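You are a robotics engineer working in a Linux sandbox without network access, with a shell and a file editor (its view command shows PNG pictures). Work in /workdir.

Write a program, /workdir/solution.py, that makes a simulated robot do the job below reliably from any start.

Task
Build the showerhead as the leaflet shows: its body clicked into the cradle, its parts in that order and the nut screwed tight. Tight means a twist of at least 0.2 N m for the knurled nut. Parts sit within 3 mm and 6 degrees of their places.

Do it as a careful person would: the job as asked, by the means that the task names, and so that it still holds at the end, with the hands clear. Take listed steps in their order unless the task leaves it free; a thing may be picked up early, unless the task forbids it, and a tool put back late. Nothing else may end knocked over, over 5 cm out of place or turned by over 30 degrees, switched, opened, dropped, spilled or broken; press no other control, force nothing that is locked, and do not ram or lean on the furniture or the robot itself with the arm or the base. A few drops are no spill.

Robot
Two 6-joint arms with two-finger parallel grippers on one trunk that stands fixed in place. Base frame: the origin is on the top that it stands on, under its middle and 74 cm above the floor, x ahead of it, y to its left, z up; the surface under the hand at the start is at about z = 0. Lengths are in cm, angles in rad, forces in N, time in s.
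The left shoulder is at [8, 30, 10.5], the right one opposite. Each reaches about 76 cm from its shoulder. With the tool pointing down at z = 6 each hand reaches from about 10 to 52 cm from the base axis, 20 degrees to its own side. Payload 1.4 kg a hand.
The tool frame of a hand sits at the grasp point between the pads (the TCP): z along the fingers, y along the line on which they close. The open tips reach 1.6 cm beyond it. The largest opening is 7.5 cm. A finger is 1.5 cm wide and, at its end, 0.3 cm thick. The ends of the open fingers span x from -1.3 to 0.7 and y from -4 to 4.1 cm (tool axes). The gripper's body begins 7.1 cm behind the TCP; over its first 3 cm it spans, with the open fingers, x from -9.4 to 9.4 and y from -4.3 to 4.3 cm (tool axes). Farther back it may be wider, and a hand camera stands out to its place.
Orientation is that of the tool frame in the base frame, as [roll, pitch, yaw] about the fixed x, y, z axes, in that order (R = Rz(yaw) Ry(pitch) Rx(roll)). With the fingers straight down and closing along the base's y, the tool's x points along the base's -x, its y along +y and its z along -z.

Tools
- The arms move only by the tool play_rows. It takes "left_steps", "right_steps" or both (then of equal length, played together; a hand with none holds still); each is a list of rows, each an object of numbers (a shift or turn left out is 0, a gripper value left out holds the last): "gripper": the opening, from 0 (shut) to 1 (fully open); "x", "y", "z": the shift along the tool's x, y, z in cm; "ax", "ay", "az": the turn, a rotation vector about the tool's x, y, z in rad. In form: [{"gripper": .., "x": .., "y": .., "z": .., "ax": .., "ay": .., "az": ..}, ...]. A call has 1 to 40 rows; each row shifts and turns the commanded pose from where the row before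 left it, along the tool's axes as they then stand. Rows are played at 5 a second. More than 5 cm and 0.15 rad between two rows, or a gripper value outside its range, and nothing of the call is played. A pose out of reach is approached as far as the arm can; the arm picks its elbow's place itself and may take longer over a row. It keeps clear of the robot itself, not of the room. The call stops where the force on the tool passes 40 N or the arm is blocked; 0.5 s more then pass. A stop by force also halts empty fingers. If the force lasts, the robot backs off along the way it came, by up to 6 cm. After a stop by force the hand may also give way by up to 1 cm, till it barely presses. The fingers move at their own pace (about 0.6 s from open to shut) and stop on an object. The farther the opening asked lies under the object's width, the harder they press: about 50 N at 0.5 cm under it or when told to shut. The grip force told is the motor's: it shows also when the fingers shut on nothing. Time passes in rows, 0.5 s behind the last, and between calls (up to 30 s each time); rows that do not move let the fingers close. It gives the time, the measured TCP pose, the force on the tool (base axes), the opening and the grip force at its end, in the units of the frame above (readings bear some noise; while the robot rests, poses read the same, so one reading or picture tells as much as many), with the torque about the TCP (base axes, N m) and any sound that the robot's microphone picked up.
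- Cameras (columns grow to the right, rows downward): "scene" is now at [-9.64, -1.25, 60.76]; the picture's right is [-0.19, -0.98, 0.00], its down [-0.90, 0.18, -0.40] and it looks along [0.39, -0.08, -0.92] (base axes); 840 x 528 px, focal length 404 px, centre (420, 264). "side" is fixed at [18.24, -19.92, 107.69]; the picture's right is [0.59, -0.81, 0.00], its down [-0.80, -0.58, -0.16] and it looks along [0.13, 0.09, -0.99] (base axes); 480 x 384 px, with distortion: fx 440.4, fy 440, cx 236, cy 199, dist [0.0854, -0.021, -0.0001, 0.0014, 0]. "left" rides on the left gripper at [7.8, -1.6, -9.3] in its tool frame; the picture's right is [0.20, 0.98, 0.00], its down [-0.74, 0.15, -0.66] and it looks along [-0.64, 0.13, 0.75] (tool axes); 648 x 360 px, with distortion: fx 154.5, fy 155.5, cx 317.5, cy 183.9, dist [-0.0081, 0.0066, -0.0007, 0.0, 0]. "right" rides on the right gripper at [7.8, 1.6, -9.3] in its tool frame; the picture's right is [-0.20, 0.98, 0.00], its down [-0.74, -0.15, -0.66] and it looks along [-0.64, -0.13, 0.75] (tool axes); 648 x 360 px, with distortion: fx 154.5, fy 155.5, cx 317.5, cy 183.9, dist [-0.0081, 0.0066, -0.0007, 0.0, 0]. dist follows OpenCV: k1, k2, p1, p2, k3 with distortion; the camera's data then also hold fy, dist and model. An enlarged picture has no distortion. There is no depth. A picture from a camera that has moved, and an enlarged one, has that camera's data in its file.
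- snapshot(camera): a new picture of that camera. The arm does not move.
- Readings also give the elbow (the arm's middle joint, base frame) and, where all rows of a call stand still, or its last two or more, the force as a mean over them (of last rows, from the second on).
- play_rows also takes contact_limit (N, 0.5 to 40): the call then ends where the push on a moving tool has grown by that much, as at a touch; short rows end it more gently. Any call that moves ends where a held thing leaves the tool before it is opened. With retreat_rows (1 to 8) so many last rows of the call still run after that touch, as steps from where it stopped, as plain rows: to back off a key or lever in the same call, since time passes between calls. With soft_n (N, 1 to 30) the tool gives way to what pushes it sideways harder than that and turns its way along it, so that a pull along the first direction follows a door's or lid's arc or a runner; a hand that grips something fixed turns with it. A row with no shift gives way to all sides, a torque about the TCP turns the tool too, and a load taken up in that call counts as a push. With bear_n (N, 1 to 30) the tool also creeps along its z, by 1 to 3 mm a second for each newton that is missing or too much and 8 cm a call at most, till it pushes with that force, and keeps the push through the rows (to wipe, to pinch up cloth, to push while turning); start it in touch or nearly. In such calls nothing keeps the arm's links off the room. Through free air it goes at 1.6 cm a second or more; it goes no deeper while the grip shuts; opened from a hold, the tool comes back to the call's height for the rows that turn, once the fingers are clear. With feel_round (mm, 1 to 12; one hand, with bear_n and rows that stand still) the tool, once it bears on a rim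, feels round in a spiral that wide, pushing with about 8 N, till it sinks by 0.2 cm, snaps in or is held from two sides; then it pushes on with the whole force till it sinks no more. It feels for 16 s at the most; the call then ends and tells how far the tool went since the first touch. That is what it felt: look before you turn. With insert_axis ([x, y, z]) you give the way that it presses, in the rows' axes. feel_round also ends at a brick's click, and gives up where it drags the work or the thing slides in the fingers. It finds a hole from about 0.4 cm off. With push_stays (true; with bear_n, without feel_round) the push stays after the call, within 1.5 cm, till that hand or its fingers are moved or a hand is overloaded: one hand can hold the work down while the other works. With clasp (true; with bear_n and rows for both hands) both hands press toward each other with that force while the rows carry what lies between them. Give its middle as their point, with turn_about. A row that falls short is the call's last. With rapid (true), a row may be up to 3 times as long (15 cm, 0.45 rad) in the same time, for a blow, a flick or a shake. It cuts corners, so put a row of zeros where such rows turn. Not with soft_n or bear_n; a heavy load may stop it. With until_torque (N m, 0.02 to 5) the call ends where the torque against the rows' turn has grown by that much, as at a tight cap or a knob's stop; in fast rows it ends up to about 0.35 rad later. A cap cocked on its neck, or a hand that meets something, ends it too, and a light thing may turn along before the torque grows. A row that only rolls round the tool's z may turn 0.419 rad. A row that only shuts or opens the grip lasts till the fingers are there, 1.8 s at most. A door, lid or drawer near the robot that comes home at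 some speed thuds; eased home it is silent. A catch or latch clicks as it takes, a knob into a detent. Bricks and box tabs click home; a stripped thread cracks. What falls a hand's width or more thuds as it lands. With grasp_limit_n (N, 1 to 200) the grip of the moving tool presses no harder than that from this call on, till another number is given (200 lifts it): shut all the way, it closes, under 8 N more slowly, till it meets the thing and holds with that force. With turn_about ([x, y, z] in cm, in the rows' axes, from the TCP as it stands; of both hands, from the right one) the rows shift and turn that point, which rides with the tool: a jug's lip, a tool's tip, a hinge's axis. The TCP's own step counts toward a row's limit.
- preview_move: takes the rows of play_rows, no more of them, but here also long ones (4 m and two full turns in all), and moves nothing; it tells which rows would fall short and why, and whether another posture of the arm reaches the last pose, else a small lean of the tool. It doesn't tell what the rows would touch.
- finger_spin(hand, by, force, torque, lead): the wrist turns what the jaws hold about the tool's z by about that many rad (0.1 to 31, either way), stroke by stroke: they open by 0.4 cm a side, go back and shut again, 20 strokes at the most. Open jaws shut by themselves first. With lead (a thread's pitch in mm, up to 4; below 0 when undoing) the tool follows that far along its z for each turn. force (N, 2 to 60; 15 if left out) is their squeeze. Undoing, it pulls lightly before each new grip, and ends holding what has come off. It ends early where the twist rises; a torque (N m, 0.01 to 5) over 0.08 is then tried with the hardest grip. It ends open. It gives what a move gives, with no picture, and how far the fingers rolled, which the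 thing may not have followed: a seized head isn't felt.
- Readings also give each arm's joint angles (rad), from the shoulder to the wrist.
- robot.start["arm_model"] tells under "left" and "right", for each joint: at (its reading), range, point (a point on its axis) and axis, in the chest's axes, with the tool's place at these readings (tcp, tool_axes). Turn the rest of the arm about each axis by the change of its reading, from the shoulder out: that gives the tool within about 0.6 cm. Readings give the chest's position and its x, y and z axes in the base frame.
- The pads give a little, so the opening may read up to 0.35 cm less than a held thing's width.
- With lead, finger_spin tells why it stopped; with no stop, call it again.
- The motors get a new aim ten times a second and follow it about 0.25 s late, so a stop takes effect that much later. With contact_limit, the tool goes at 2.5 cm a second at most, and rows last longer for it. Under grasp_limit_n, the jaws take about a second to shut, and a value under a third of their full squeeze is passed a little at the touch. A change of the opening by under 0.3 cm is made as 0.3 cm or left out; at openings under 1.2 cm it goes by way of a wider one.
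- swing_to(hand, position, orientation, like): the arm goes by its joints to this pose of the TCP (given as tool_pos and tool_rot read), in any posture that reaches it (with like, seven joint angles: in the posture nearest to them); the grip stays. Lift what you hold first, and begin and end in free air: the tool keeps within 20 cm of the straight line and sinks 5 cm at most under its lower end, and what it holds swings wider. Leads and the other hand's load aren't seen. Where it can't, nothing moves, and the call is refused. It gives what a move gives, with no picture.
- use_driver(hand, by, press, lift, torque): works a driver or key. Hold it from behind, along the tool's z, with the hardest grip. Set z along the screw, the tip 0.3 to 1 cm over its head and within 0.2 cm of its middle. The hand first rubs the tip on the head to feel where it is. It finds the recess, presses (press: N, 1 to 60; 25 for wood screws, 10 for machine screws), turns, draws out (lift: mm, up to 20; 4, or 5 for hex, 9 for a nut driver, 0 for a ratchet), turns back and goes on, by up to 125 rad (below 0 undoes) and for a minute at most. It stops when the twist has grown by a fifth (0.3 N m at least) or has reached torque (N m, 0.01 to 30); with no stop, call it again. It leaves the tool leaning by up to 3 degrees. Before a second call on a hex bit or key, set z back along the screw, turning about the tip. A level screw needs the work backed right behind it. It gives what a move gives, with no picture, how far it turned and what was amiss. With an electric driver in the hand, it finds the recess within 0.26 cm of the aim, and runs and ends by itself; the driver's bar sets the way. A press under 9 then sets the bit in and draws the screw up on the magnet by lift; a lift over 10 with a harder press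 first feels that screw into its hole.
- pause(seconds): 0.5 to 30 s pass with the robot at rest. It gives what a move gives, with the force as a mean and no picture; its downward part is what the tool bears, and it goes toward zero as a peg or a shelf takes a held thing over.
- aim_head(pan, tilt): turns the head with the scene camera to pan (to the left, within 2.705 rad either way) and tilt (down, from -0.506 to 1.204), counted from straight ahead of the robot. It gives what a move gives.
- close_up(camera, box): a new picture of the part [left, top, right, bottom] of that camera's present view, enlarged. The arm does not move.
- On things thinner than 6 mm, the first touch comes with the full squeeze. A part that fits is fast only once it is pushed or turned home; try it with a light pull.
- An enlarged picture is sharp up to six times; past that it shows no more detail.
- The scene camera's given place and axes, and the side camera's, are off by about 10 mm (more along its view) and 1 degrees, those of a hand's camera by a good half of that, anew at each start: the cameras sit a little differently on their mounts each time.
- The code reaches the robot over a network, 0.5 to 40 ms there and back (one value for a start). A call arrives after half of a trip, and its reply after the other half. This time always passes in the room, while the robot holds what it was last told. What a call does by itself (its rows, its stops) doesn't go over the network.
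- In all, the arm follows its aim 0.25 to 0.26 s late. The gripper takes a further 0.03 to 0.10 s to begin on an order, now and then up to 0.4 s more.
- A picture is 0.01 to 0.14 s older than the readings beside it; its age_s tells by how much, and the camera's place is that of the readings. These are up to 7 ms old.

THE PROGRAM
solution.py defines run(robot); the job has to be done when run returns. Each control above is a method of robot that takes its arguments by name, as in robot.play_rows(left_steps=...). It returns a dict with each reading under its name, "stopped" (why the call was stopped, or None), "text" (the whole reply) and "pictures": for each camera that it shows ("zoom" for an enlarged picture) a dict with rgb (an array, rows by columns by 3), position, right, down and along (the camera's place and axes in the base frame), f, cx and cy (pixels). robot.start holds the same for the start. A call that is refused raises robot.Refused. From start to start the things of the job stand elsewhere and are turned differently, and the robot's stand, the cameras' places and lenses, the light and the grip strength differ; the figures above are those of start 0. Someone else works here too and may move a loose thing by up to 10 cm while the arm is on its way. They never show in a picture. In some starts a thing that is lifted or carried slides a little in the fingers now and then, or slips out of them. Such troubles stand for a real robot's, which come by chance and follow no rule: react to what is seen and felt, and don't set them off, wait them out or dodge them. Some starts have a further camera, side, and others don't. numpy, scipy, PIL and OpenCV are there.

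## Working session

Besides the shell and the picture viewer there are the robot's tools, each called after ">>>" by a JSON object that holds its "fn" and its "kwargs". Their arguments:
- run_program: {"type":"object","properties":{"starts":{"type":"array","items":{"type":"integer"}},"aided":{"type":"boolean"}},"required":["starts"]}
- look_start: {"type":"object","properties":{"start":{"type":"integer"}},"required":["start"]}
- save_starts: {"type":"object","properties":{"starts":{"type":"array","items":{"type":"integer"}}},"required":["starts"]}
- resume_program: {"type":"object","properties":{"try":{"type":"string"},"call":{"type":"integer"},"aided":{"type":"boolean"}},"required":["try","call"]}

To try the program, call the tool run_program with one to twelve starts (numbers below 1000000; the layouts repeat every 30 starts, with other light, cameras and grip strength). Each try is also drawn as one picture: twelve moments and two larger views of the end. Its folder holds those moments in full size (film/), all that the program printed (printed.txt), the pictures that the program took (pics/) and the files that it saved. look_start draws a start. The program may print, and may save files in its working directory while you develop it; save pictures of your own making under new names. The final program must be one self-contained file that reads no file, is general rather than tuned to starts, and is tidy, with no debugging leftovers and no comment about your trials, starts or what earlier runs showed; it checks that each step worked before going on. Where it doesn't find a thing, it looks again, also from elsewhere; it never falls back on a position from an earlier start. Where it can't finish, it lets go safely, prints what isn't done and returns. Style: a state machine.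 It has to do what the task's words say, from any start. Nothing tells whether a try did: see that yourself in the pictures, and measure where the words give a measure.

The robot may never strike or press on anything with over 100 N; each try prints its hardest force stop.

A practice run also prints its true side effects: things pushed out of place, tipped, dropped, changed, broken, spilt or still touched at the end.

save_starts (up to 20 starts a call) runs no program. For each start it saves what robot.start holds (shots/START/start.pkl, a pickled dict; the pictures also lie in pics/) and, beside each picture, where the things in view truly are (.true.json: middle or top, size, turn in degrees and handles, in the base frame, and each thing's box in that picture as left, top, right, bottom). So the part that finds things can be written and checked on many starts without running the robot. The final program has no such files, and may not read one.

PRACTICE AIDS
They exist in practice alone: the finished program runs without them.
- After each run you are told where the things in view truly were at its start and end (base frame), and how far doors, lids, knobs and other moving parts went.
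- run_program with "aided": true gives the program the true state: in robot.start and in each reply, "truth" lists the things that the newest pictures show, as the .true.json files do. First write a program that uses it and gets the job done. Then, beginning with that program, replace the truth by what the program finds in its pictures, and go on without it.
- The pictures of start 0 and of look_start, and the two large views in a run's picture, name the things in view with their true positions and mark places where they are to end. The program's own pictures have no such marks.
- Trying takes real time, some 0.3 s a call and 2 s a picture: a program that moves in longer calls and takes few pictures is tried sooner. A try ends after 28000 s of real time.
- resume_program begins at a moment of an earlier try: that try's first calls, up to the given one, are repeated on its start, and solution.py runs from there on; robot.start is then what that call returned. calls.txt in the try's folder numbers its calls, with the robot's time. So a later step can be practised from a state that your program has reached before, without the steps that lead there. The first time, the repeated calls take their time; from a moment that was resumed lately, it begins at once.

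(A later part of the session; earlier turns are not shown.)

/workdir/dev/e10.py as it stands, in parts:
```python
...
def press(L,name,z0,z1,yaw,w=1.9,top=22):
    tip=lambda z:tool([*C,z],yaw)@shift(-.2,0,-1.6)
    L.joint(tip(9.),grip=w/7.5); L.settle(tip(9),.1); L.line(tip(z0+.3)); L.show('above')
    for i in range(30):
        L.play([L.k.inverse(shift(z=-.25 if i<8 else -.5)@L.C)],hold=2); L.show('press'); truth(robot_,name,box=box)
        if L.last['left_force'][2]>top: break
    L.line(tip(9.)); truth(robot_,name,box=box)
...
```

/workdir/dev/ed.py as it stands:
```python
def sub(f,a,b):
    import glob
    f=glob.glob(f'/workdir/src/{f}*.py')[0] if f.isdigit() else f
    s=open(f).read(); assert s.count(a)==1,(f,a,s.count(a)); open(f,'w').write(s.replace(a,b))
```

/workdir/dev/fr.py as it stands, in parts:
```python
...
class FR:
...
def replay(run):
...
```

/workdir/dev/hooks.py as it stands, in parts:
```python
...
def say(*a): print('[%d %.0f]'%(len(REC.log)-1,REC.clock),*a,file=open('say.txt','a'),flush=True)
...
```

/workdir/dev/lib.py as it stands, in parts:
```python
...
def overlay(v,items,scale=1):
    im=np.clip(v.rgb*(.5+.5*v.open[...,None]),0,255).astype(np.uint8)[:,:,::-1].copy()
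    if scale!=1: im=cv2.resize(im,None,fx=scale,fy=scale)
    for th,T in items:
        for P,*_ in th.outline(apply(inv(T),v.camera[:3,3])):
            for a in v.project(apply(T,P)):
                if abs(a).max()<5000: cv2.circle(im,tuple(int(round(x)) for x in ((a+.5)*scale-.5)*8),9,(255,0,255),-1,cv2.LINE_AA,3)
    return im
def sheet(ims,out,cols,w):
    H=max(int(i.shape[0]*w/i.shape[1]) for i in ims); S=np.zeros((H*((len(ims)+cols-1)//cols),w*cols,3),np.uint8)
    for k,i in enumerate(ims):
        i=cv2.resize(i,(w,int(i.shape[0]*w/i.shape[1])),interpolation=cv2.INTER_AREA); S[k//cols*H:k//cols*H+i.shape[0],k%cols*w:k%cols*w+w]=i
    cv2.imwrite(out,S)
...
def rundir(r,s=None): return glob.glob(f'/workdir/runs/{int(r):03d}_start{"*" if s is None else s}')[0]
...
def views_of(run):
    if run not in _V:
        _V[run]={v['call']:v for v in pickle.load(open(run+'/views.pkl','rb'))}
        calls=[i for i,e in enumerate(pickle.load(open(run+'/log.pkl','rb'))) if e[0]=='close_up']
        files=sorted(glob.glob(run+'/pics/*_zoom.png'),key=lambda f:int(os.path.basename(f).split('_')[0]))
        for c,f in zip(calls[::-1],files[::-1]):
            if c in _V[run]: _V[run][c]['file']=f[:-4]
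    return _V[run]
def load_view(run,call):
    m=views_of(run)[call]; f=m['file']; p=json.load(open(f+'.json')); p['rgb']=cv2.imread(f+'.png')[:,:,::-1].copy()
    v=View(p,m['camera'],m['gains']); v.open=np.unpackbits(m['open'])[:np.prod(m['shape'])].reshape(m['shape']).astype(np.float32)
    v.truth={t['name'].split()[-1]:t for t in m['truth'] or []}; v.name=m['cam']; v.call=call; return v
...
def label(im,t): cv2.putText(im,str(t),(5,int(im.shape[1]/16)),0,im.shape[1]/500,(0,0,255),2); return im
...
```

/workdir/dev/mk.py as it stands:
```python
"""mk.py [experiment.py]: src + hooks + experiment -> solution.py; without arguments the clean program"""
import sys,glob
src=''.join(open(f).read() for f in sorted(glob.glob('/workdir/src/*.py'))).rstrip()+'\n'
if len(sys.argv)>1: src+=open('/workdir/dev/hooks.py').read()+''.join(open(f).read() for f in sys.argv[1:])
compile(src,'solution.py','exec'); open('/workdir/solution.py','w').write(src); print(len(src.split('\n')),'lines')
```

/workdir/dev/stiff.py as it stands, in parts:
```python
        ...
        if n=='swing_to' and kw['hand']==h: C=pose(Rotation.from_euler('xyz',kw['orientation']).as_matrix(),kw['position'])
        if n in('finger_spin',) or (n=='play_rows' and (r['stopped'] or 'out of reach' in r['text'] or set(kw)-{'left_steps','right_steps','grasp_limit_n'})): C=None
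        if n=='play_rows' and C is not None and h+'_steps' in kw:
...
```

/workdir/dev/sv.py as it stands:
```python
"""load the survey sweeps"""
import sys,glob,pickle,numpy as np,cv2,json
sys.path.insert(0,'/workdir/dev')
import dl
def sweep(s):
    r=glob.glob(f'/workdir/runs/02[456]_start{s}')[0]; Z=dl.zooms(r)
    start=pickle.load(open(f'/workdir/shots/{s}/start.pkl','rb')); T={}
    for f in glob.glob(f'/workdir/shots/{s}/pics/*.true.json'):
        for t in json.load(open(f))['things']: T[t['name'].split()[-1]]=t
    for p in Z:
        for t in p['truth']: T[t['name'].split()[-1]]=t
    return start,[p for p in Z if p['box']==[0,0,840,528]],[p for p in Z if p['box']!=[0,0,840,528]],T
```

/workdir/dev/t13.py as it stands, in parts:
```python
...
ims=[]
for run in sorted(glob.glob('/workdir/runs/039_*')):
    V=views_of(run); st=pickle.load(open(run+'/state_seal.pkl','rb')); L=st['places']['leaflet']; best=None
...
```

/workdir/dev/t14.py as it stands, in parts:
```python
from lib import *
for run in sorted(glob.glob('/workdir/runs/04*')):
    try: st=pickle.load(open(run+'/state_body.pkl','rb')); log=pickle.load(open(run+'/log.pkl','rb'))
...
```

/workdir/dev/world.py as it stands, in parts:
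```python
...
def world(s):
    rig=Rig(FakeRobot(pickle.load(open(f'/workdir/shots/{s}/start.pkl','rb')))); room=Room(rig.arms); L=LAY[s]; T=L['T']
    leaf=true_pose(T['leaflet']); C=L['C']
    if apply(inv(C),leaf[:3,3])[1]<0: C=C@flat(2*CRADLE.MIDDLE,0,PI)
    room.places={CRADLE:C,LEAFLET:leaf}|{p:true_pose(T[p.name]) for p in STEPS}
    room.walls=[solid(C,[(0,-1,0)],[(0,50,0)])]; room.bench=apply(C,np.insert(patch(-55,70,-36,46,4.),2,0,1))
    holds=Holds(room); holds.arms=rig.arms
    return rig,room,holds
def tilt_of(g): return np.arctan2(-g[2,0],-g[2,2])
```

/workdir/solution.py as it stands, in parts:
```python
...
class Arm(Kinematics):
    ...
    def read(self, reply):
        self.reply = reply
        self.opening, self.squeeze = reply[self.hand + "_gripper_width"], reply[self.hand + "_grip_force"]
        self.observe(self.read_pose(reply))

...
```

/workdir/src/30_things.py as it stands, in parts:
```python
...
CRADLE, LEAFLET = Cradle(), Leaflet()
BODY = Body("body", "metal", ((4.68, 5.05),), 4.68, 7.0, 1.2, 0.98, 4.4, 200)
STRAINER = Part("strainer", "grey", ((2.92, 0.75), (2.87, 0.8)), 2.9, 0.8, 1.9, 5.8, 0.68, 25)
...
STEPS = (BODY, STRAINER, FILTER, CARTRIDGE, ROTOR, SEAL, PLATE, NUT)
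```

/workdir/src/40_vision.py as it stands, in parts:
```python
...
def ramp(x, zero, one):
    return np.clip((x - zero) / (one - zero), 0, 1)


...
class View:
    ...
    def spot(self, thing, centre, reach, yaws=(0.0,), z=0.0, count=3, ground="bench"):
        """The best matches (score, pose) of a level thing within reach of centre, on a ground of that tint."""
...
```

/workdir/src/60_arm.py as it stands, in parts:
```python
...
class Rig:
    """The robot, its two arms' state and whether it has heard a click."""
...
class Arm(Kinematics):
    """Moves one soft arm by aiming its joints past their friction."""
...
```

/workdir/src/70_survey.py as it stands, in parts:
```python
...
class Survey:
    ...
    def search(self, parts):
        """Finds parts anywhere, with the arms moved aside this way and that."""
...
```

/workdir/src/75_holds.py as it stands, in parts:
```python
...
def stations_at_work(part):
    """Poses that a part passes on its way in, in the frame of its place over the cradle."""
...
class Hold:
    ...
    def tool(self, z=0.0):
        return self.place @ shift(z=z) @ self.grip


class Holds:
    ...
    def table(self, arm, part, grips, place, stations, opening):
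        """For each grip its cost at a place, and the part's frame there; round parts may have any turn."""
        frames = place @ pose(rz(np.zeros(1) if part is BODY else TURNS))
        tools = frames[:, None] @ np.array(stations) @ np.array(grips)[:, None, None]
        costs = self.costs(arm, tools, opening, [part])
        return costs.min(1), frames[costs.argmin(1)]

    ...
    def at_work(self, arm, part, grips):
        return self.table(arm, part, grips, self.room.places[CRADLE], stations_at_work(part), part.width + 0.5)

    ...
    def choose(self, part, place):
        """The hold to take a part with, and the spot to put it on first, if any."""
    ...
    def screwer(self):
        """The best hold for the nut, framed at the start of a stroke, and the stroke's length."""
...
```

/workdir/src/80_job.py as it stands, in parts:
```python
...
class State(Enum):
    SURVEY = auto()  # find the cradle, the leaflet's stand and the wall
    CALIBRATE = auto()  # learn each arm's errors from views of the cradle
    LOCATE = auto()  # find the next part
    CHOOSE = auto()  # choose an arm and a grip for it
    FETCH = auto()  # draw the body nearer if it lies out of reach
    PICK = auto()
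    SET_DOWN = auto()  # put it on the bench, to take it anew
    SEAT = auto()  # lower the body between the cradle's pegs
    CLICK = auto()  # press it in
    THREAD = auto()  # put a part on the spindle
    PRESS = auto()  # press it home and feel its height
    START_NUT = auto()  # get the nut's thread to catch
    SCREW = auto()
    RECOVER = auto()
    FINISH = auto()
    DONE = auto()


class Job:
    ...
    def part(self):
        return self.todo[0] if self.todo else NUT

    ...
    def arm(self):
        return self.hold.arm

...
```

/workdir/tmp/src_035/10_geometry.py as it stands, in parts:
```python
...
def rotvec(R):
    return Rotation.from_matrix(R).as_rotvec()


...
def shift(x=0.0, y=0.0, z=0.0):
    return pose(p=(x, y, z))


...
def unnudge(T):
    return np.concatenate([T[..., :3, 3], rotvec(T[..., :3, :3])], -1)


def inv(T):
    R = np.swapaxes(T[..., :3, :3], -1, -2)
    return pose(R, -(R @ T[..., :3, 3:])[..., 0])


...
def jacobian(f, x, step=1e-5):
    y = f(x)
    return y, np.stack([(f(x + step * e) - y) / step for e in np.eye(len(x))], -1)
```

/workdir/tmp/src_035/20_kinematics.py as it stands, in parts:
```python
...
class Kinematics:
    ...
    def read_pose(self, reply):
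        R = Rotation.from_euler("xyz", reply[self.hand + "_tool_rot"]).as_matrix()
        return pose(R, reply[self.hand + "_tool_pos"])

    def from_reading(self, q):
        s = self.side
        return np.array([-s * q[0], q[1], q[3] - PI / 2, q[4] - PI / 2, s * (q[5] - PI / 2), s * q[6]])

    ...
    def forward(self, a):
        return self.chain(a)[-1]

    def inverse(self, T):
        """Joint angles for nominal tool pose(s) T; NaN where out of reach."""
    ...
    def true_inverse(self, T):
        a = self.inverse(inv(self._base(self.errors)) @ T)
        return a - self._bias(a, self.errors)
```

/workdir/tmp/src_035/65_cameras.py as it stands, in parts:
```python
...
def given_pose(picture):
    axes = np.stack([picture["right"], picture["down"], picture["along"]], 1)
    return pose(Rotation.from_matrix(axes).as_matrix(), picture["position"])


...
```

```bash
cd /workdir; grep -A1 "is strainer" runs/040_start77/say.txt | cut -c1-130 | head -30; cat dev/fr2.py; python dev/fr2.py 40 65 left 377 400
```

```text
[201 132]   mesh 0.2771 is strainer scale 47
[201 132]   examine scene strainer 0.39 [16.96 59.06 -0.01] err [ 0.16  0.26 -0.01]
--
[682 533]   mesh 0.0000 is strainer scale 48
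[682 533]   examine scene strainer 0.00 [16.98 59.09 -0.01] err [ 0.18  0.29 -0.01]
--
[740 558]   mesh 0.0000 is strainer scale 48
[740 558]   examine scene strainer 0.00 [16.98 59.09 -0.01] err [ 0.18  0.29 -0.01]
--
[813 593]   mesh 0.3307 is strainer scale 36
[813 593]   examine left strainer 0.78 [16.89 59.18 -0.21] err [ 0.09  0.38 -0.21]
--
[825 606]   mesh 0.2045 is strainer scale 34
[825 606]   examine left strainer 1.00 [16.83 59.16 -0.14] err [ 0.03  0.36 -0.14]
[828 608]   mesh 0.2315 is strainer scale 37
[828 608]   examine left strainer 0.96 [16.73 59.15 -0.09] err [-0.07  0.35 -0.09]
from fr import *
run=rundir(sys.argv[1],sys.argv[2]); hand=sys.argv[3]; a,b=int(sys.argv[4]),int(sys.argv[5])
for x in replay(run):
    if x['hand']==hand and a<=x['i']<=b: print(x['i'],x['rows'],'moved',((x['after']-x['before'])*1e3).round().astype(int),'lag',((x['aim']-x['after'])*1e3).round().astype(int))
379 3 moved [ 0 -2 -1  1  0  0] lag [  0 -22  22  -1   6  -5]
380 3 moved [ 0 11  6  4 -2 -1] lag [ 0 13 23 -5  8 -5]
381 3 moved [  0   1 -11   6   3   0] lag [  0 -29  -4 -11   5  -5]
382 3 moved [ 0 -1  2 -1  0  0] lag [  0 -30  -7  -6   5  -5]
383 3 moved [ 0 -5 -1 -6 -1  0] lag [  0 -28  -9   0   6  -4]
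384 3 moved [ 0  6  0 12  0  1] lag [  0 -35  28 -11   6  -5]
385 3 moved [-1 -3  6 -5  0  1] lag [  1 -11 -22  -3   5  -5]
386 3 moved [  2  -5 -40  -3   0   0] lag [-1 -7 10  0  6 -6]
387 3 moved [  0 -11  68 -12  -1   0] lag [ -1 -25   0  -4   7  -6]
390 3 moved [   3  112 -215  144  -14   -3] lag [  6  25 -19  17 -10 -13]
391 3 moved [  5  10 -29  14   2   0] lag [ 5 19 -1 -7 -9 -6]
392 3 moved [-3 -1 13 -9  0  1] lag [ -3  24 -18   2  -7  -7]
393 3 moved [ -1  -3 -25  -1   0   2] lag [-2 18  4  3 -8 -8]
394 3 moved [  0  37 -39  45   0  -5] lag [ -3  18   7   7  -7 -13]
395 3 moved [ -1  12 -31  -5  -1   0] lag [-3  7 28 13 -6 -6]
396 3 moved [ 0 -9 36 -3 -1  1] lag [ -3 -28   4  11  -5  -7]
397 3 moved [  0 -14  24  -6  -2   0] lag [ -3 -23   5  13  -4  -6]
398 3 moved [ -2 -12 -16   0   2   0] lag [-1 19  5  7 -6 -7]
399 11 moved [  2 -49 138 -82   2   0] lag [ -1 -14  34 -36   4  -2]
```

```bash
cd /workdir; cat dev/fr.py | head -40; python - <<'EOF'
import sys; sys.path.insert(0,'/workdir/dev')
from lib import *
run=rundir(40,77); ims=[]
for c in (201,682,740,813):
    v=load_view(run,c); ims.append(label(overlay(v,[]),c)); 
    T=views_of(run)[c]['fits'][-1]; print(c,T[3],v.spot(STRAINER,T[2][:2,3],1.5,count=1)[0][0],v.gains if hasattr(v,'gains') else '',v.white)
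sheet(ims,'/workdir/tmp/a.png',4,380)
EOF
```

```text
from lib import *
import pickle
class FR:
    def __init__(s,start): s.start=start
def replay(run):
    log=pickle.load(open(run+'/log.pkl','rb')); rig=Rig(FR(log[0][2])); out=[]
    for i,(n,k,e) in enumerate(log[1:],1):
        for arm in rig.arms:
            before=arm.angles; aim0=arm.aim
            if 'left_tool_pos' in e: arm.read(e)
            if n=='swing_to' and k['hand']==arm.hand: arm.command=pose(Rotation.from_euler('xyz',k['orientation']).as_matrix(),k['position'])
            rows=k.get(arm.hand+'_steps') if n=='play_rows' else None
            if rows:
                for r in rows: arm.command=arm.command@nudge(np.array([r.get(a,0.) for a in ('x','y','z','ax','ay','az')]))
                if not e['stopped'] and any('x' in r for r in rows): out.append(dict(i=i,hand=arm.hand,rows=len(rows),before=before,after=arm.angles,aim=arm.aim,aim0=aim0,fr=arm.friction(arm.angles),w=arm.opening,F=arm.squeeze))
    return out
if __name__=='__main__':
  for r in sys.argv[1:]:
    for run in sorted(glob.glob(f'/workdir/runs/{int(r):03d}_start*')):
        O=replay(run); line=run[14:]
        for hand in ('left','right'):
            o=[x for x in O if x['hand']==hand and x['rows']<=4]
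            if len(o)<20: continue
            mv=np.array([x['after']-x['before'] for x in o]); lag=np.array([(x['aim']-x['after'])/x['fr'] for x in o])
            line+=' '+hand[0]+' '+' '.join('%.2f/%.2f'%(np.median(np.r_[lag[mv[:,j]>.0015,j]]),np.median(-lag[mv[:,j]<-.0015,j])) for j in range(5))
        print(line)
201 0.5361111111111111 0.5380336046218872  255.0
682 1.0 0.21796336770057678  255.0
740 1.0 0.2153153270483017  255.0
813 0.9166666666666666 0.9639860391616821  255.0
```

View /workdir/tmp/a.png

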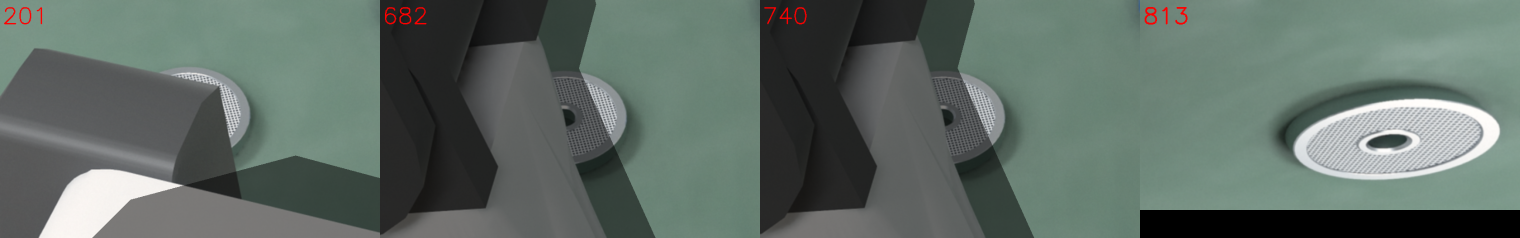

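```bash
cd /workdir; python - <<'EOF'
import sys; sys.path.insert(0,'/workdir/dev')
from fr import *
run=rundir(40,65); log=pickle.load(open(run+'/log.pkl','rb')); R={x['i']:x for x in replay(run)}
np.set_printoptions(precision=3)
for i in range(370,400):
    n,k,e=log[i]
    if n=='play_rows':
        r=k['left_steps'][0]; print(i,len(k['left_steps']),np.array([r.get(a,0) for a in Arm.ROW]),e['left_tool_pos'],e['left_force'],np.array(e['left_joint angles'])[[1,3,4]],'aim',R[i]['aim'][1:4],'at',R[i]['after'][1:4])
print(log[384][2]['text'][:900])
EOF
```

```text
370 6 [-0.71   0.5   -1.12  -0.013 -0.042 -0.011] [30.0, -13.62, 11.56] [4.6, -7.8, 2.4] [0.812 0.721 1.25 ] aim [ 0.777 -0.821 -0.351] at [ 0.811 -0.847 -0.324]
371 3 [ 0.4   -0.05   2.    -0.002  0.041 -0.004] [30.23, -13.97, 11.67] [-5.7, 9.5, -3.6] [0.815 0.712 1.239] aim [ 0.845 -0.869 -0.331] at [ 0.816 -0.858 -0.333]
372 3 [ 0.73   0.07   0.1   -0.002  0.022 -0.001] [30.24, -13.96, 11.66] [0.9, -2.1, 3.0] [0.819 0.707 1.243] aim [ 0.83  -0.832 -0.331] at [ 0.819 -0.864 -0.329]
373 3 [-0.14  -0.    -1.26   0.003 -0.02  -0.   ] [29.89, -13.52, 10.88] [6.3, -11.6, 3.3] [0.82  0.731 1.246] aim [ 0.796 -0.817 -0.33 ] at [ 0.817 -0.832 -0.329]
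374 3 [-0.61  -0.08  -0.27   0.005 -0.037 -0.001] [30.0, -13.64, 10.69] [6.7, -12.5, 4.1] [0.806 0.766 1.215] aim [ 0.772 -0.788 -0.373] at [ 0.804 -0.801 -0.359]
375 3 [-0.81  -0.08  -1.05   0.004 -0.032 -0.   ] [30.09, -13.61, 11.43] [1.5, -3.3, -1.4] [0.791 0.768 1.215] aim [ 0.765 -0.821 -0.366] at [ 0.791 -0.805 -0.356]
376 3 [ 1.02   0.09   2.63  -0.007  0.057  0.001] [30.18, -13.77, 11.43] [-0.1, 1.5, 0.2] [0.791 0.766 1.206] aim [ 0.827 -0.827 -0.364] at [ 0.792 -0.805 -0.364]
379 3 [ 0.19   0.04  -1.74   0.002 -0.015 -0.   ] [30.17, -13.76, 11.56] [1.6, -2.5, 0.0] [0.791 0.763 1.21 ] aim [ 0.768 -0.784 -0.364] at [ 0.79  -0.806 -0.363]
380 3 [ 0.98   0.09   2.18  -0.006  0.052  0.001] [30.04, -13.62, 10.83] [-4.2, 7.4, -2.0] [0.803 0.766 1.215] aim [ 0.815 -0.777 -0.364] at [ 0.801 -0.8   -0.359]
381 3 [-1.6   -0.16  -2.71   0.009 -0.079 -0.001] [30.08, -13.65, 11.07] [3.7, -6.0, 0.1] [0.803 0.757 1.218] aim [ 0.773 -0.815 -0.364] at [ 0.802 -0.811 -0.353]
382 3 [-0.     0.    -0.17   0.    -0.001 -0.   ] [30.1, -13.64, 11.09] [2.9, -3.4, -0.5] [0.801 0.759 1.218] aim [ 0.77  -0.816 -0.36 ] at [ 0.801 -0.809 -0.355]
383 3 [-0.08  -0.01  -0.13   0.    -0.004 -0.   ] [30.15, -13.78, 11.36] [-0.4, 0.9, -4.3] [0.801 0.75  1.216] aim [ 0.768 -0.819 -0.36 ] at [ 0.796 -0.809 -0.36 ]
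384 3 [ 0.98   0.1    0.68  -0.004  0.035  0.   ] [30.01, -13.54, 11.0] [4.1, -8.6, 1.9] [0.799 0.766 1.22 ] aim [ 0.767 -0.781 -0.36 ] at [ 0.802 -0.809 -0.349]
385 3 [-0.74  -0.09   0.01   0.002 -0.019 -0.   ] [29.99, -13.56, 11.0] [0.9, -1.2, -1.1] [0.799 0.768 1.218] aim [ 0.788 -0.826 -0.356] at [ 0.799 -0.803 -0.354]
386 3 [-0.22  -0.02  -0.17   0.001 -0.008 -0.   ] [30.42, -14.18, 12.41] [4.0, -6.6, 2.6] [0.798 0.723 1.218] aim [ 0.788 -0.834 -0.356] at [ 0.794 -0.843 -0.356]
387 3 [ 0.69   0.08  -0.06  -0.002  0.013  0.   ] [29.95, -13.39, 11.01] [6.9, -11.4, 3.5] [0.785 0.789 1.206] aim [ 0.758 -0.776 -0.372] at [ 0.783 -0.775 -0.368]
390 3 [0.63  0.1   1.7   0.017 0.096 0.   ] [30.04, -13.64, 11.15] [-7.0, 9.9, -4.5] [0.902 0.567 1.354] aim [ 0.92  -1.009 -0.207] at [ 0.895 -0.99  -0.224]
391 3 [-0.47   0.15  -0.02  -0.002 -0.018 -0.01 ] [30.34, -13.61, 11.41] [-2.1, 1.8, -0.3] [0.904 0.553 1.36 ] aim [ 0.924 -1.021 -0.216] at [ 0.905 -1.019 -0.21 ]
392 3 [ 0.05  -0.51   0.13   0.002  0.001  0.01 ] [30.19, -13.71, 11.14] [1.4, -1.7, 1.9] [0.908 0.557 1.356] aim [ 0.929 -1.024 -0.216] at [ 0.904 -1.007 -0.219]
393 3 [-0.23  -0.07  -0.53   0.002 -0.014  0.001] [30.35, -14.08, 11.99] [-6.2, 8.5, -4.5] [0.901 0.541 1.351] aim [ 0.918 -1.028 -0.217] at [ 0.901 -1.032 -0.22 ]
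394 3 [ 0.94   0.12   0.73  -0.005  0.052  0.01 ] [30.12, -13.66, 11.1] [-3.2, 6.4, -1.2] [0.939 0.496 1.4  ] aim [ 0.956 -1.063 -0.167] at [ 0.938 -1.07  -0.174]
395 3 [-0.18  -0.08  -0.13   0.001 -0.008 -0.006] [30.36, -14.19, 11.35] [-0.9, 4.2, -1.0] [0.951 0.468 1.393] aim [ 0.958 -1.073 -0.166] at [ 0.95  -1.101 -0.179]
396 3 [-0.43  -0.07  -1.8    0.004 -0.038  0.001] [30.13, -13.8, 10.85] [0.6, -2.2, -1.9] [0.944 0.497 1.393] aim [ 0.913 -1.062 -0.171] at [ 0.941 -1.066 -0.182]
397 3 [ 0.33   0.04   0.12  -0.001  0.011 -0.001] [30.01, -13.61, 10.9] [5.8, -10.8, 4.0] [0.929 0.527 1.384] aim [ 0.904 -1.037 -0.175] at [ 0.927 -1.042 -0.189]
398 3 [-0.09   0.02   1.1   -0.001  0.009 -0.   ] [30.08, -13.84, 11.9] [-5.9, 8.9, -4.5] [0.92  0.504 1.388] aim [ 0.935 -1.053 -0.181] at [ 0.915 -1.058 -0.188]
399 11 [-0.82   0.61  -1.58  -0.017 -0.054 -0.025] [30.09, -13.56, 10.76] [1.9, -2.4, 1.7] [0.864 0.653 1.299] aim [ 0.853 -0.887 -0.306] at [ 0.867 -0.921 -0.27 ]
clock: 417.7
left_tool_pos: [30.01, -13.54, 11.0]
left_tool_rot: [-3.103, 0.354, 2.211]
left_force: [4.1, -8.6, 1.9]
left_mean force: [4.58, -8.91, 2.38]
left_wrist_torque: [-0.06, 0.03, -0.01]
left_gripper_width: 5.59
left_grip_force: 16.9
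left_joint angles: [1.058, 0.799, 0.0, 0.766, 1.22, 1.576, 0.12]
left_elbow: [16.29, 11.8, 28.91]
right_tool_pos: [4.65, -67.56, 13.54]
right_tool_rot: [-3.13, 0.293, 1.532]
right_force: [0.6, 0.5, 0.3]
right_mean force: [0.2, 0.15, -0.09]
right_wrist_torque: [0.01, 0.01, -0.03]
right_gripper_width: 1.27
right_grip_force: 0.1
right_joint angles: [-1.6, 0.297, 0.0, 1.433, 1.121, 1.585, 0.009]
right_elbow: [5.7, -39.71, 35.69]
left joints allow a turn about the tool's z of: [2.269, -1.92]
chest position: [0.02, -0.01, 10.51]
chest axes: [[1.0, 0.0, 0.0], [0.0, 1.0, 0.0], [0.0, 0.0, 1.0]]
head pan, tilt: [-0.01, 0.763]
```

```bash
cd /workdir; cat > dev/t19.py <<'EOF'
from fr import *
np.set_printoptions(precision=1)
D=[]
for run in sorted(glob.glob('/workdir/runs/040_*')):
    log=pickle.load(open(run+'/log.pkl','rb')); rig=Rig(FR(log[0][2])); V=views_of(run); st=pickle.load(open(run+'/state_nut.pkl','rb'))
    for i,(n,k,e) in enumerate(log):
        if n=='close_up' and k['camera']!='scene' and log[i-1][0]=='play_rows' and i in V and 'file' in V[i]:
            a=0 if k['camera']=='left' else 1; arm=rig.arms[a]; p=log[i-1][2]
            T=given_pose(json.load(open(V[i]['file']+'.json')))@inv(st['mounts'][a]); P=arm.read_pose(p)
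            ex=arm.inverse(T); D.append(np.r_[ex[2]+1.33,(arm.inverse(P)-ex)*1e3,(arm.from_reading(p[arm.hand+'_joint angles'])-ex)*1e3,(P-T)[:3,3]*10,rotvec(P[:3,:3]@T[:3,:3].T)*1e3,(arm.forward(arm.from_reading(p[arm.hand+'_joint angles']))-T)[:3,3]*10])
D=np.array(D); print(len(D))
mad=lambda x:1.48*np.median(abs(x-np.median(x,0)),0)
for lo,hi in ((0,.6),(.6,.9),(.9,1.3),(1.3,3)):
    d=D[(D[:,0]>lo)&(D[:,0]<=hi)]
    print(lo,hi,len(d),'pose->j',mad(d[:,1:7]),d[:,1:7].std(0),'\n   joints',np.median(d[:,7:13],0),mad(d[:,7:13]),'pos mm',mad(d[:,13:16]),'rot',mad(d[:,16:19]),'jpos',mad(d[:,19:22]))
EOF
cd dev; python t19.py
```

```text
568
0 0.6 16 pose->j [1.  4.9 8.4 5.4 1.4 0.8] [1.  4.6 8.4 4.9 1.3 0.8] 
   joints [-0.2 -2.   2.1 -0.5  0.8 -0.2] [1.6 3.  8.  3.7 1.4 1. ] pos mm [0.3 0.2 0.2] rot [0.7 0.8 0.4] jpos [0.4 0.4 0.6]
0.6 0.9 63 pose->j [0.9 3.2 5.6 3.  1.1 1.4] [1.  2.9 5.3 3.3 1.1 1.3] 
   joints [-0.2 -0.6  0.5 -0.4  0.3  0.3] [1.2 3.4 4.9 2.6 1.1 1.1] pos mm [0.5 0.3 0.3] rot [1.3 1.2 0.8] jpos [0.6 0.3 0.4]
0.9 1.3 163 pose->j [0.8 2.  3.  1.8 1.1 1.2] [0.8 2.2 3.5 2.4 1.3 1.1] 
   joints [-0.  -0.5  0.2  0.1  0.1  0.4] [1.1 2.  2.4 1.5 1.2 1.3] pos mm [0.3 0.3 0.2] rot [1.1 1.1 0.8] jpos [0.5 0.3 0.3]
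1.3 3 326 pose->j [1.4 1.6 2.1 1.4 1.1 1.7] [1.3 1.7 2.  1.5 1.3 1.5] 
   joints [ 0.4 -0.3 -0.1  0.6 -0.  -0.1] [1.5 1.6 2.2 1.2 1.2 1.5] pos mm [0.4 0.3 0.3] rot [1.  1.1 0.8] jpos [0.5 0.3 0.3]
```

```bash
cd /workdir; cat > dev/t20.py <<'EOF'
from fr import *
import lib
np.set_printoptions(precision=1)
def make(sq):
    def observe(self,nominal):
        angles=self.from_reading(self.reply[self.hand+'_joint angles'])
        error,J=jacobian(lambda a:unnudge(inv(nominal)@self.forward(a))/np.repeat((.03,.001),3),angles)
        self.angles=angles-np.linalg.solve(J.T@J+np.eye(6)/sq**2,J.T@error)
    return observe
for sq in (None,.003,.0015,.0007,1e-5):
    if sq: Arm.observe=make(sq)
    O=[x for run in sorted(glob.glob('/workdir/runs/040_*'))[:8]+[rundir(39,86),rundir(39,73)] for x in replay(run) if x['rows']==3]
    bend=np.array([x['after'][2]+1.33 for x in O]); mv=np.array([x['after']-x['before'] for x in O])*1e3; lag=np.array([x['aim']-x['after'] for x in O])*1e3
    pre=np.array([(x['aim']-x['before'])/x['fr'] for x in O]); fr=np.array([x['fr'] for x in O])*1e3
    for lo,hi in ((0,.9),(.9,1.3),(1.3,3)):
        b=(bend>lo)&(bend<=hi); s=''
        for j in (1,2,3):
            idle=b&(abs(pre[:,j])<.6); go=b&(abs(pre[:,j])>1.2)
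            r=(lag[go,j]*np.sign(pre[go,j])-fr[go,j])
            s+=' | j%d idle %.1f go %+.1f±%.1f'%(j,mv[idle,j].std(),np.median(r),r.std())
        print(sq,lo,b.sum(),s)
EOF
cd dev; python t20.py
```

```text
None 0 380  | j1 idle 2.2 go +4.8±8.0 | j2 idle 5.2 go +1.3±12.7 | j3 idle 4.2 go +2.5±9.5
None 0.9 820  | j1 idle 1.3 go +1.5±5.1 | j2 idle 2.3 go +2.2±5.1 | j3 idle 2.0 go +0.5±5.1
None 1.3 962  | j1 idle 1.2 go +1.8±4.4 | j2 idle 1.6 go +2.5±4.2 | j3 idle 1.6 go +2.4±6.8
0.003 0 381  | j1 idle 1.6 go +5.6±8.5 | j2 idle 5.3 go +2.0±13.3 | j3 idle 3.4 go +2.9±9.6
0.003 0.9 818  | j1 idle 0.9 go +1.6±5.2 | j2 idle 1.5 go +2.1±5.3 | j3 idle 1.6 go +0.7±5.1
0.003 1.3 963  | j1 idle 1.0 go +1.7±4.5 | j2 idle 1.3 go +2.5±4.2 | j3 idle 1.4 go +2.8±6.8
0.0015 0 382  | j1 idle 1.6 go +4.8±8.4 | j2 idle 5.4 go +1.8±13.3 | j3 idle 3.3 go +3.1±9.6
0.0015 0.9 817  | j1 idle 0.9 go +1.7±5.2 | j2 idle 1.4 go +2.1±5.3 | j3 idle 1.5 go +0.9±5.1
0.0015 1.3 963  | j1 idle 1.0 go +1.4±4.5 | j2 idle 1.2 go +2.8±4.1 | j3 idle 1.3 go +2.7±6.7
0.0007 0 382  | j1 idle 1.6 go +5.1±8.4 | j2 idle 5.5 go +1.6±13.4 | j3 idle 3.3 go +3.0±9.7
0.0007 0.9 817  | j1 idle 0.9 go +1.6±5.2 | j2 idle 1.4 go +2.0±5.4 | j3 idle 1.4 go +1.0±5.1
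0.0007 1.3 963  | j1 idle 1.0 go +1.4±4.5 | j2 idle 1.3 go +2.9±4.1 | j3 idle 1.3 go +2.6±6.7
1e-05 0 381  | j1 idle 1.7 go +5.0±8.3 | j2 idle 5.6 go +1.4±13.3 | j3 idle 3.4 go +3.1±9.7
1e-05 0.9 818  | j1 idle 1.0 go +1.6±5.1 | j2 idle 1.4 go +1.7±5.4 | j3 idle 1.5 go +1.1±5.1
1e-05 1.3 963  | j1 idle 1.2 go +1.5±4.5 | j2 idle 1.3 go +2.7±4.1 | j3 idle 1.4 go +2.4±6.7
```

```bash
cd /workdir; cat > dev/t21.py <<'EOF'
from fr import *
import re
rows=[]
for run in sorted(glob.glob('/workdir/runs/039_*')+glob.glob('/workdir/runs/04*')):
    if not os.path.exists(run+'/log.pkl'): continue
    O=replay(run); arms={a.hand:a for a in Rig(FR(pickle.load(open(run+'/log.pkl','rb'))[0][2])).arms}
    L=[(int(l.split()[0][1:]),l) for l in open(run+'/say.txt') if l[0]=='[']; tilt=0
    S=[]
    for c,l in L:
        if '  hold ' in l: tilt=float(re.search(r'tilt (\S+)',l)[1])
        if '== ' in l: S.append((c,l.split()[3],l.split()[4],tilt))
    for (a,st,part,tilt),(b,*_) in zip(S,S[1:]):
        if st not in('THREAD','SEAT','START_NUT','PICK'): continue
        o=[x for x in O if a<x['i']<=b and x['rows']<=4 and (x['rows']==3)]
        o=[x for x in o if abs(x['after']-x['before']).max()<.1]
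        if not o: continue
        arm=arms[o[0]['hand']]; dz=[abs((arm.forward(x['after'])-arm.forward(x['before']))[2,3]) for x in o]
        rows.append((st=='PICK',np.median([x['after'][2] for x in o])+1.33,len(o),max(dz[1:]+[0]),tilt,run[14:],part,o[0]['hand']))
for pick in (False,True):
  for lo,hi in ((0,.6),(.6,.75),(.75,.9),(.9,1.05),(1.05,1.3),(1.3,3)):
    r=np.array([x[1:5] for x in rows if x[0]==pick and lo<x[1]<=hi])
    if len(r): print('pick' if pick else 'work',lo,hi,len(r),'calls %.1f'%r[:,1].mean(),'max dz med %.2f p90 %.2f'%(np.median(r[:,2]),np.percentile(r[:,2],90)),'tilts',dict(zip(*[a.tolist() for a in np.unique(r[:,3],return_counts=True)])))
print([(round(float(x[1]),2),)+x[4:] for x in rows if not x[0] and x[1]<.8])
EOF
cd dev; python t21.py
```

```text
work 0 0.6 4 calls 21.0 max dz med 1.13 p90 1.33 tilts {0.3: 3, 0.45: 1}
work 0.6 0.75 2 calls 24.0 max dz med 0.77 p90 0.92 tilts {0.3: 2}
work 0.75 0.9 8 calls 11.8 max dz med 0.45 p90 0.61 tilts {0.15: 4, 0.3: 3, 0.6: 1}
work 0.9 1.05 23 calls 10.2 max dz med 0.23 p90 0.50 tilts {-0.0: 2, 0.15: 11, 0.3: 10}
work 1.05 1.3 54 calls 9.6 max dz med 0.27 p90 0.51 tilts {-0.15: 2, -0.0: 4, 0.15: 36, 0.3: 11, 0.45: 1}
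work 1.3 3 105 calls 9.5 max dz med 0.26 p90 0.42 tilts {-0.3: 2, -0.15: 5, -0.0: 7, 0.15: 56, 0.3: 27, 0.45: 7, 0.6: 1}
pick 0 0.6 2 calls 9.5 max dz med 0.61 p90 0.92 tilts {0.3: 1, 0.45: 1}
pick 0.6 0.75 3 calls 7.3 max dz med 0.25 p90 0.53 tilts {0.3: 1, 0.45: 2}
pick 0.75 0.9 23 calls 5.4 max dz med 0.25 p90 0.52 tilts {-0.3: 1, 0.15: 4, 0.3: 11, 0.45: 4, 0.6: 1, 0.75: 2}
pick 0.9 1.05 28 calls 5.5 max dz med 0.24 p90 0.60 tilts {-0.15: 1, 0.15: 15, 0.3: 11, 0.45: 1}
pick 1.05 1.3 36 calls 5.0 max dz med 0.15 p90 0.40 tilts {-0.3: 1, -0.15: 1, 0.15: 17, 0.3: 15, 0.45: 1, 0.6: 1}
pick 1.3 3 105 calls 4.7 max dz med 0.11 p90 0.30 tilts {-0.15: 5, -0.0: 13, 0.15: 72, 0.3: 15}
[(0.71, 0.3, '039_start61', 'body', 'right'), (0.77, 0.15, '039_start86', 'strainer', 'right'), (0.36, 0.45, '039_start86', 'plate', 'left'), (0.55, 0.3, '040_start64', 'body', 'left'), (0.49, 0.3, '040_start65', 'filter', 'left'), (0.65, 0.3, '040_start65', 'filter', 'left'), (0.53, 0.3, '040_start65', 'rotor', 'left')]
```

```bash
cd /workdir; cat dev/t7.py; cat dev/world.py
```

```text
from world import *
import time
for s in map(int,sys.argv[1:]) if len(sys.argv)>1 else range(30):
    rig,room,H=world(s); t=time.time(); out=f'{s:2d} '
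    for p in STEPS:
        h,spot=H.choose(p,room.places[p])
        out+=f'{p.name[:3]} '+(f'{h.arm.hand[0]}{tilt_of(h.grip)*100:.0f}/{h.cost:.0f}' if np.isfinite(h.cost) else 'XXX')+('*' if spot is not None else '')+' '
        room.places.pop(p)
        if p is BODY: room.places[BODY]=room.places[CRADLE]@shift(z=1.2)
        elif p is STRAINER: q=H.presser(p,h.arm); out+=f'(p{tilt_of(q.grip)*100:.0f}/{q.cost:.0f}) '
    h,span=H.screwer(); print(out,'screw',h.arm.hand[0],'%.2f'%tilt_of(h.grip),'%.1f'%span,'%.0fs'%(time.time()-t),flush=True)
"""offline world of a layout, from the truth and the sweeps"""
from lib import *
LAY=pickle.load(open('/workdir/tmp/lay.pkl','rb'))
class FakeRobot:
    def __init__(s,start): s.start=start
def world(s):
    rig=Rig(FakeRobot(pickle.load(open(f'/workdir/shots/{s}/start.pkl','rb')))); room=Room(rig.arms); L=LAY[s]; T=L['T']
    leaf=true_pose(T['leaflet']); C=L['C']
    if apply(inv(C),leaf[:3,3])[1]<0: C=C@flat(2*CRADLE.MIDDLE,0,PI)
    room.places={CRADLE:C,LEAFLET:leaf}|{p:true_pose(T[p.name]) for p in STEPS}
    room.walls=[solid(C,[(0,-1,0)],[(0,50,0)])]; room.bench=apply(C,np.insert(patch(-55,70,-36,46,4.),2,0,1))
    holds=Holds(room); holds.arms=rig.arms
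    return rig,room,holds
def tilt_of(g): return np.arctan2(-g[2,0],-g[2,2])
```

```bash
cd /workdir; cat > dev/t22.py <<'EOF'
from world import *
for s in range(30):
    rig,room,H=world(s); out=f'{s:2d} '
    for p in STEPS:
        h,spot=H.choose(p,room.places[p])
        if np.isfinite(h.cost):
            b=h.arm.true_inverse(h.tool())[2]+1.33; c,fr=H.at_work(h.arm,p,[h.grip]); w=h.arm.true_inverse(fr[0]@shift(z=8.6)@h.grip)[2]+1.33
            if min(b,w)<.85 or tilt_of(h.grip)>.5 or spot is not None: out+=f'{p.name[:3]} {h.arm.hand[0]}{tilt_of(h.grip)*100:.0f}/{h.cost:.0f} b{b:.1f},{w:.1f}'+('*' if spot is not None else '')+'  '
        else: out+=p.name[:3]+' XXX  '
        room.places.pop(p)
        if p is BODY: room.places[BODY]=room.places[CRADLE]@shift(z=1.2)
    h,span=H.screwer(); print(out,'| screw',h.arm.hand[0],'%.2f'%tilt_of(h.grip),'%.1f'%span,'b%.1f'%(h.arm.true_inverse(h.tool(7.3))[2]+1.33),flush=True)
EOF
cd dev; python t22.py > ../tmp/before.txt
cd ..; cat > tmp/e.py <<'EOF'
import sys; sys.path.insert(0,'dev')
from ed import sub
sub('20','''    def room(self, a):
''','''    def bend(self, a):
        """How far the elbow is from straight."""
        return a[..., 2] + np.arctan2(self.FORE[0], self.FORE[2])

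    def room(self, a):
''')
sub('20','''        bend = a[..., 2] + np.arctan2(self.FORE[0], self.FORE[2])
        ahead''','''        ahead''')
sub('20','''.min(-1), bend - 0.12, ''','''.min(-1), self.bend(a) - 0.12, ''')
sub('75','''        tilt = np.arccos''','''        stretch = ramp(np.nan_to_num(arm.bend(angles)).min(-1), 0.95, 0.35)  # a stretched arm is hard to steer
        tilt = np.arccos''')
sub('75','''                 + 1.5 * ramp(sight, 1.5, 0.5) + ''','''                 + 3 * stretch + 1.5 * ramp(sight, 1.5, 0.5) + ''')
EOF
python tmp/e.py; cd dev; python t22.py > ../tmp/after.txt; cd ..; paste -d'\n' tmp/before.txt tmp/after.txt | uniq | cut -c1-200; awk 'length>120' src/*.py
```

```text
 0  | screw r -0.00 2.9 b1.4
 1 bod r30/2 b1.4,0.6  nut l30/2 b0.8,1.5   | screw l -0.00 2.9 b1.4
 1  | screw l -0.00 2.9 b1.4
 2 fil r30/2 b0.7,1.6  rot r45/3 b0.6,1.8   | screw r -0.00 2.9 b1.5
 2 rot r60/4 b1.0,1.9   | screw r -0.00 2.9 b1.5
 3  | screw r -0.00 2.9 b1.5
 4  | screw r -0.00 2.9 b1.5
 5 car r60/5 b0.9,2.0  rot l30/3 b2.1,0.5  sea r15/2 b0.8,1.5   | screw r -0.00 2.9 b1.5
 5 car r60/5 b1.0,2.0   | screw r -0.00 2.9 b1.5
 6 bod r15/3 b1.4,0.7  rot r45/3 b0.8,1.4  pla l30/2 b0.8,1.3  nut l45/3 b0.8,1.5   | screw l -0.00 2.9 b1.1
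 6 nut l60/4 b1.2,1.7   | screw l -0.00 2.9 b1.1
 7 nut r30/2 b0.8,1.3   | screw r -0.00 2.9 b1.0
 7  | screw r -0.00 2.9 b1.0
 8  | screw r -0.00 2.9 b1.3
 9  | screw r -0.00 2.9 b1.3
10 bod r30/2 b1.5,0.6   | screw l -0.00 2.9 b1.4
10  | screw l -0.00 2.9 b1.4
11 pla l30/2 b0.8,1.7   | screw l -0.00 2.9 b1.7
11  | screw l -0.00 2.9 b1.7
12  | screw r -0.00 2.9 b1.1
13 bod XXX  nut r60/4 b0.7,1.5   | screw r 0.15 2.6 b0.9
13 bod XXX  nut r75/5 b1.1,1.7   | screw r 0.15 2.6 b0.9
14  | screw r -0.00 2.9 b1.5
15 bod r30/2 b2.0,0.6  sea l30/2 b0.8,1.5   | screw l -0.00 2.9 b1.4
15 bod r45/3 b2.1,0.8   | screw l -0.00 2.9 b1.4
16  | screw r -0.00 2.9 b1.3
17 bod l45/3 b0.7,1.7   | screw l -0.00 2.9 b1.7
17 bod l60/5 b1.1,1.7   | screw l -0.00 2.9 b1.7
18 nut r30/2 b0.8,1.3   | screw r 0.15 2.9 b1.1
18  | screw r 0.15 2.9 b1.1
19  | screw r 0.15 2.9 b1.2
20  | screw r 0.15 2.9 b1.2
21 fil l45/3 b0.8,1.5  car l60/4 b0.9,1.7   | screw l 0.15 2.9 b1.2
21 fil l60/4 b1.1,1.7  car l60/5 b0.9,1.7   | screw l 0.15 2.9 b1.2
22 bod r-15/4 b1.4,0.6  sea l15/2 b0.8,1.4  pla l30/2 b0.8,1.5   | screw l -0.00 2.9 b1.4
22 bod r-30/5 b1.6,0.7   | screw l -0.00 2.9 b1.4
23  | screw r -0.00 2.9 b1.0
23  | screw r 0.15 2.9 b1.2
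24 bod r60/5 b0.7,1.6   | screw r -0.00 2.9 b1.3
24 bod r75/6 b1.1,1.6   | screw r -0.00 2.9 b1.3
25  | screw r -0.00 2.9 b1.3
26 bod XXX  str r15/2 b2.2,0.8  car r15/3 b1.8,0.8  sea r45/3 b0.8,1.3  pla l45/3 b0.9,0.6   | screw r 0.15 2.7 b0.9
26 bod XXX  sea r60/4 b1.1,1.6  pla l60/4 b1.2,1.0   | screw r 0.15 2.7 b0.9
27 str r30/2 b0.8,1.5  car r15/2 b0.8,1.4   | screw r -0.00 2.9 b1.4
27  | screw r -0.00 2.9 b1.4
28  | screw r -0.00 2.9 b1.0
29  | screw r -0.00 2.9 b1.5
```

```bash
cd /workdir; cat > tmp/e.py <<'EOF'
import sys; sys.path.insert(0,'dev')
from ed import sub
sub('75','''.min(-1), 0.95, 0.35)''','''.min(-1), 0.8, 0.35)''')
EOF
python tmp/e.py; cd dev; python t22.py > ../tmp/after.txt; cd ..; paste -d'\n' tmp/before.txt tmp/after.txt | uniq -u | cut -c1-200
```

```text
 1 bod r30/2 b1.4,0.6  nut l30/2 b0.8,1.5   | screw l -0.00 2.9 b1.4
 1 bod r30/2 b1.4,0.6   | screw l -0.00 2.9 b1.4
 2 fil r30/2 b0.7,1.6  rot r45/3 b0.6,1.8   | screw r -0.00 2.9 b1.5
 2 rot r60/4 b0.9,1.9   | screw r -0.00 2.9 b1.5
 5 car r60/5 b0.9,2.0  rot l30/3 b2.1,0.5  sea r15/2 b0.8,1.5   | screw r -0.00 2.9 b1.5
 5 car r60/5 b1.0,2.0   | screw r -0.00 2.9 b1.5
 6 bod r15/3 b1.4,0.7  rot r45/3 b0.8,1.4  pla l30/2 b0.8,1.3  nut l45/3 b0.8,1.5   | screw l -0.00 2.9 b1.1
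 6 bod r15/3 b1.4,0.7   | screw l -0.00 2.9 b1.1
 7 nut r30/2 b0.8,1.3   | screw r -0.00 2.9 b1.0
 7  | screw r -0.00 2.9 b1.0
11 pla l30/2 b0.8,1.7   | screw l -0.00 2.9 b1.7
11  | screw l -0.00 2.9 b1.7
13 bod XXX  nut r60/4 b0.7,1.5   | screw r 0.15 2.6 b0.9
13 bod XXX  nut l60/5 b1.0,0.7   | screw r 0.15 2.6 b0.9
15 bod r30/2 b2.0,0.6  sea l30/2 b0.8,1.5   | screw l -0.00 2.9 b1.4
15 bod r30/2 b2.0,0.6   | screw l -0.00 2.9 b1.4
17 bod l45/3 b0.7,1.7   | screw l -0.00 2.9 b1.7
17 bod l60/4 b1.0,1.8   | screw l -0.00 2.9 b1.7
18 nut r30/2 b0.8,1.3   | screw r 0.15 2.9 b1.1
18  | screw r 0.15 2.9 b1.1
21 fil l45/3 b0.8,1.5  car l60/4 b0.9,1.7   | screw l 0.15 2.9 b1.2
21 fil l60/4 b1.1,1.7  car l60/4 b0.9,1.7   | screw l 0.15 2.9 b1.2
22 bod r-15/4 b1.4,0.6  sea l15/2 b0.8,1.4  pla l30/2 b0.8,1.5   | screw l -0.00 2.9 b1.4
22 bod r-15/4 b1.4,0.6   | screw l -0.00 2.9 b1.4
24 bod r60/5 b0.7,1.6   | screw r -0.00 2.9 b1.3
24 bod r75/6 b1.0,1.7   | screw r -0.00 2.9 b1.3
26 bod XXX  str r15/2 b2.2,0.8  car r15/3 b1.8,0.8  sea r45/3 b0.8,1.3  pla l45/3 b0.9,0.6   | screw r 0.15 2.7 b0.9
26 bod XXX  car r15/3 b1.8,0.8  sea r60/4 b1.1,1.6  pla l60/3 b1.2,1.0   | screw r 0.15 2.7 b0.9
27 str r30/2 b0.8,1.5  car r15/2 b0.8,1.4   | screw r -0.00 2.9 b1.4
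27  | screw r -0.00 2.9 b1.4
```

```bash
cd /workdir; cat > tmp/e.py <<'EOF'
import sys; sys.path.insert(0,'dev')
from ed import sub
sub('75','''        stretch = ramp(np.nan_to_num(arm.bend(angles)).min(-1), 0.8, 0.35)  # a stretched arm is hard to steer
''','')
sub('75','''3 * stretch + ''','')
sub('75','''        return self.table(arm, part, grips, self.room.places[CRADLE], stations_at_work(part), part.width + 0.5)
''','''        """Here a stretched arm costs more, as it is hard to steer finely."""
        stations = stations_at_work(part)
        costs, frames = self.table(arm, part, grips, self.room.places[CRADLE], stations, part.width + 0.5)
        bend = np.nan_to_num(arm.bend(arm.true_inverse(frames @ stations[0] @ np.array(grips))))
        return costs + 3 * ramp(bend, 0.9, 0.3), frames
''')
EOF
python tmp/e.py; cd dev; sed -i 's/shift(z=8.6)@h.grip/stations_at_work(p)[0]@h.grip/' t22.py; python t22.py > ../tmp/after.txt; cd ..; grep -v '^..  |' tmp/after.txt | cut -c1-200
```

```text
 1 bod r30/2 b1.4,0.8  nut l30/2 b0.8,1.4   | screw l -0.00 2.9 b1.4
 2 fil r30/2 b0.7,1.6  rot r45/3 b0.6,1.7   | screw r -0.00 2.9 b1.5
 5 car r60/5 b0.9,1.9  rot l45/3 b2.2,0.8  sea r15/2 b0.8,1.4   | screw r -0.00 2.9 b1.5
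 6 rot r45/3 b0.8,1.3  pla l30/2 b0.8,1.3  nut l45/3 b0.8,1.5   | screw l -0.00 2.9 b1.1
 7 nut r30/2 b0.8,1.2   | screw r -0.00 2.9 b1.0
11 pla l30/2 b0.8,1.7   | screw l -0.00 2.9 b1.7
13 bod XXX  nut r60/4 b0.7,1.5   | screw r 0.15 2.6 b0.9
15 bod r30/3 b2.0,0.8  sea l30/2 b0.8,1.5   | screw l -0.00 2.9 b1.4
17 bod l45/3 b0.7,1.8   | screw l -0.00 2.9 b1.7
18 nut r30/2 b0.8,1.2   | screw r 0.15 2.9 b1.1
21 fil l45/3 b0.8,1.5  car l60/4 b0.9,1.7   | screw l 0.15 2.9 b1.2
22 sea l15/2 b0.8,1.3  pla l30/2 b0.8,1.5   | screw l -0.00 2.9 b1.4
23 rot l15/3 b2.3,0.8   | screw r -0.00 2.9 b1.0
24 bod r60/5 b0.7,1.7   | screw r -0.00 2.9 b1.3
26 bod XXX  sea r45/3 b0.8,1.3  pla l60/3 b1.2,0.9   | screw r 0.15 2.7 b0.9
27 str r30/2 b0.8,1.5  car r15/2 b0.8,1.3  rot l30/3 b1.4,0.8   | screw r -0.00 2.9 b1.4
```

```bash
cd /workdir; python dev/mk.py; rm -rf tmp/src_041; cp -r src tmp/src_041; awk 'length>120' solution.py; grep -n -E "open\(|pickle|truth|say\(|TODO|debug" solution.py; python - <<'EOF'
import ast,re,collections
s=open('/workdir/solution.py').read(); t=ast.parse(s)
words=collections.Counter(re.findall(r'[A-Za-z_]\w*',s))
defs=[n.name for n in ast.walk(t) if isinstance(n,(ast.FunctionDef,ast.ClassDef))]+[x.id for n in ast.walk(t) if isinstance(n,ast.Assign) for g in n.targets for x in ast.walk(g) if isinstance(x,ast.Name)]+[a.asname or a.name for n in ast.walk(t) if isinstance(n,(ast.Import,ast.ImportFrom)) for a in n.names]
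print('used once:',sorted({d for d in defs if words[d]==1 and not d.startswith('on_')}))
EOF
```

```text
2148 lines
used once: []
```

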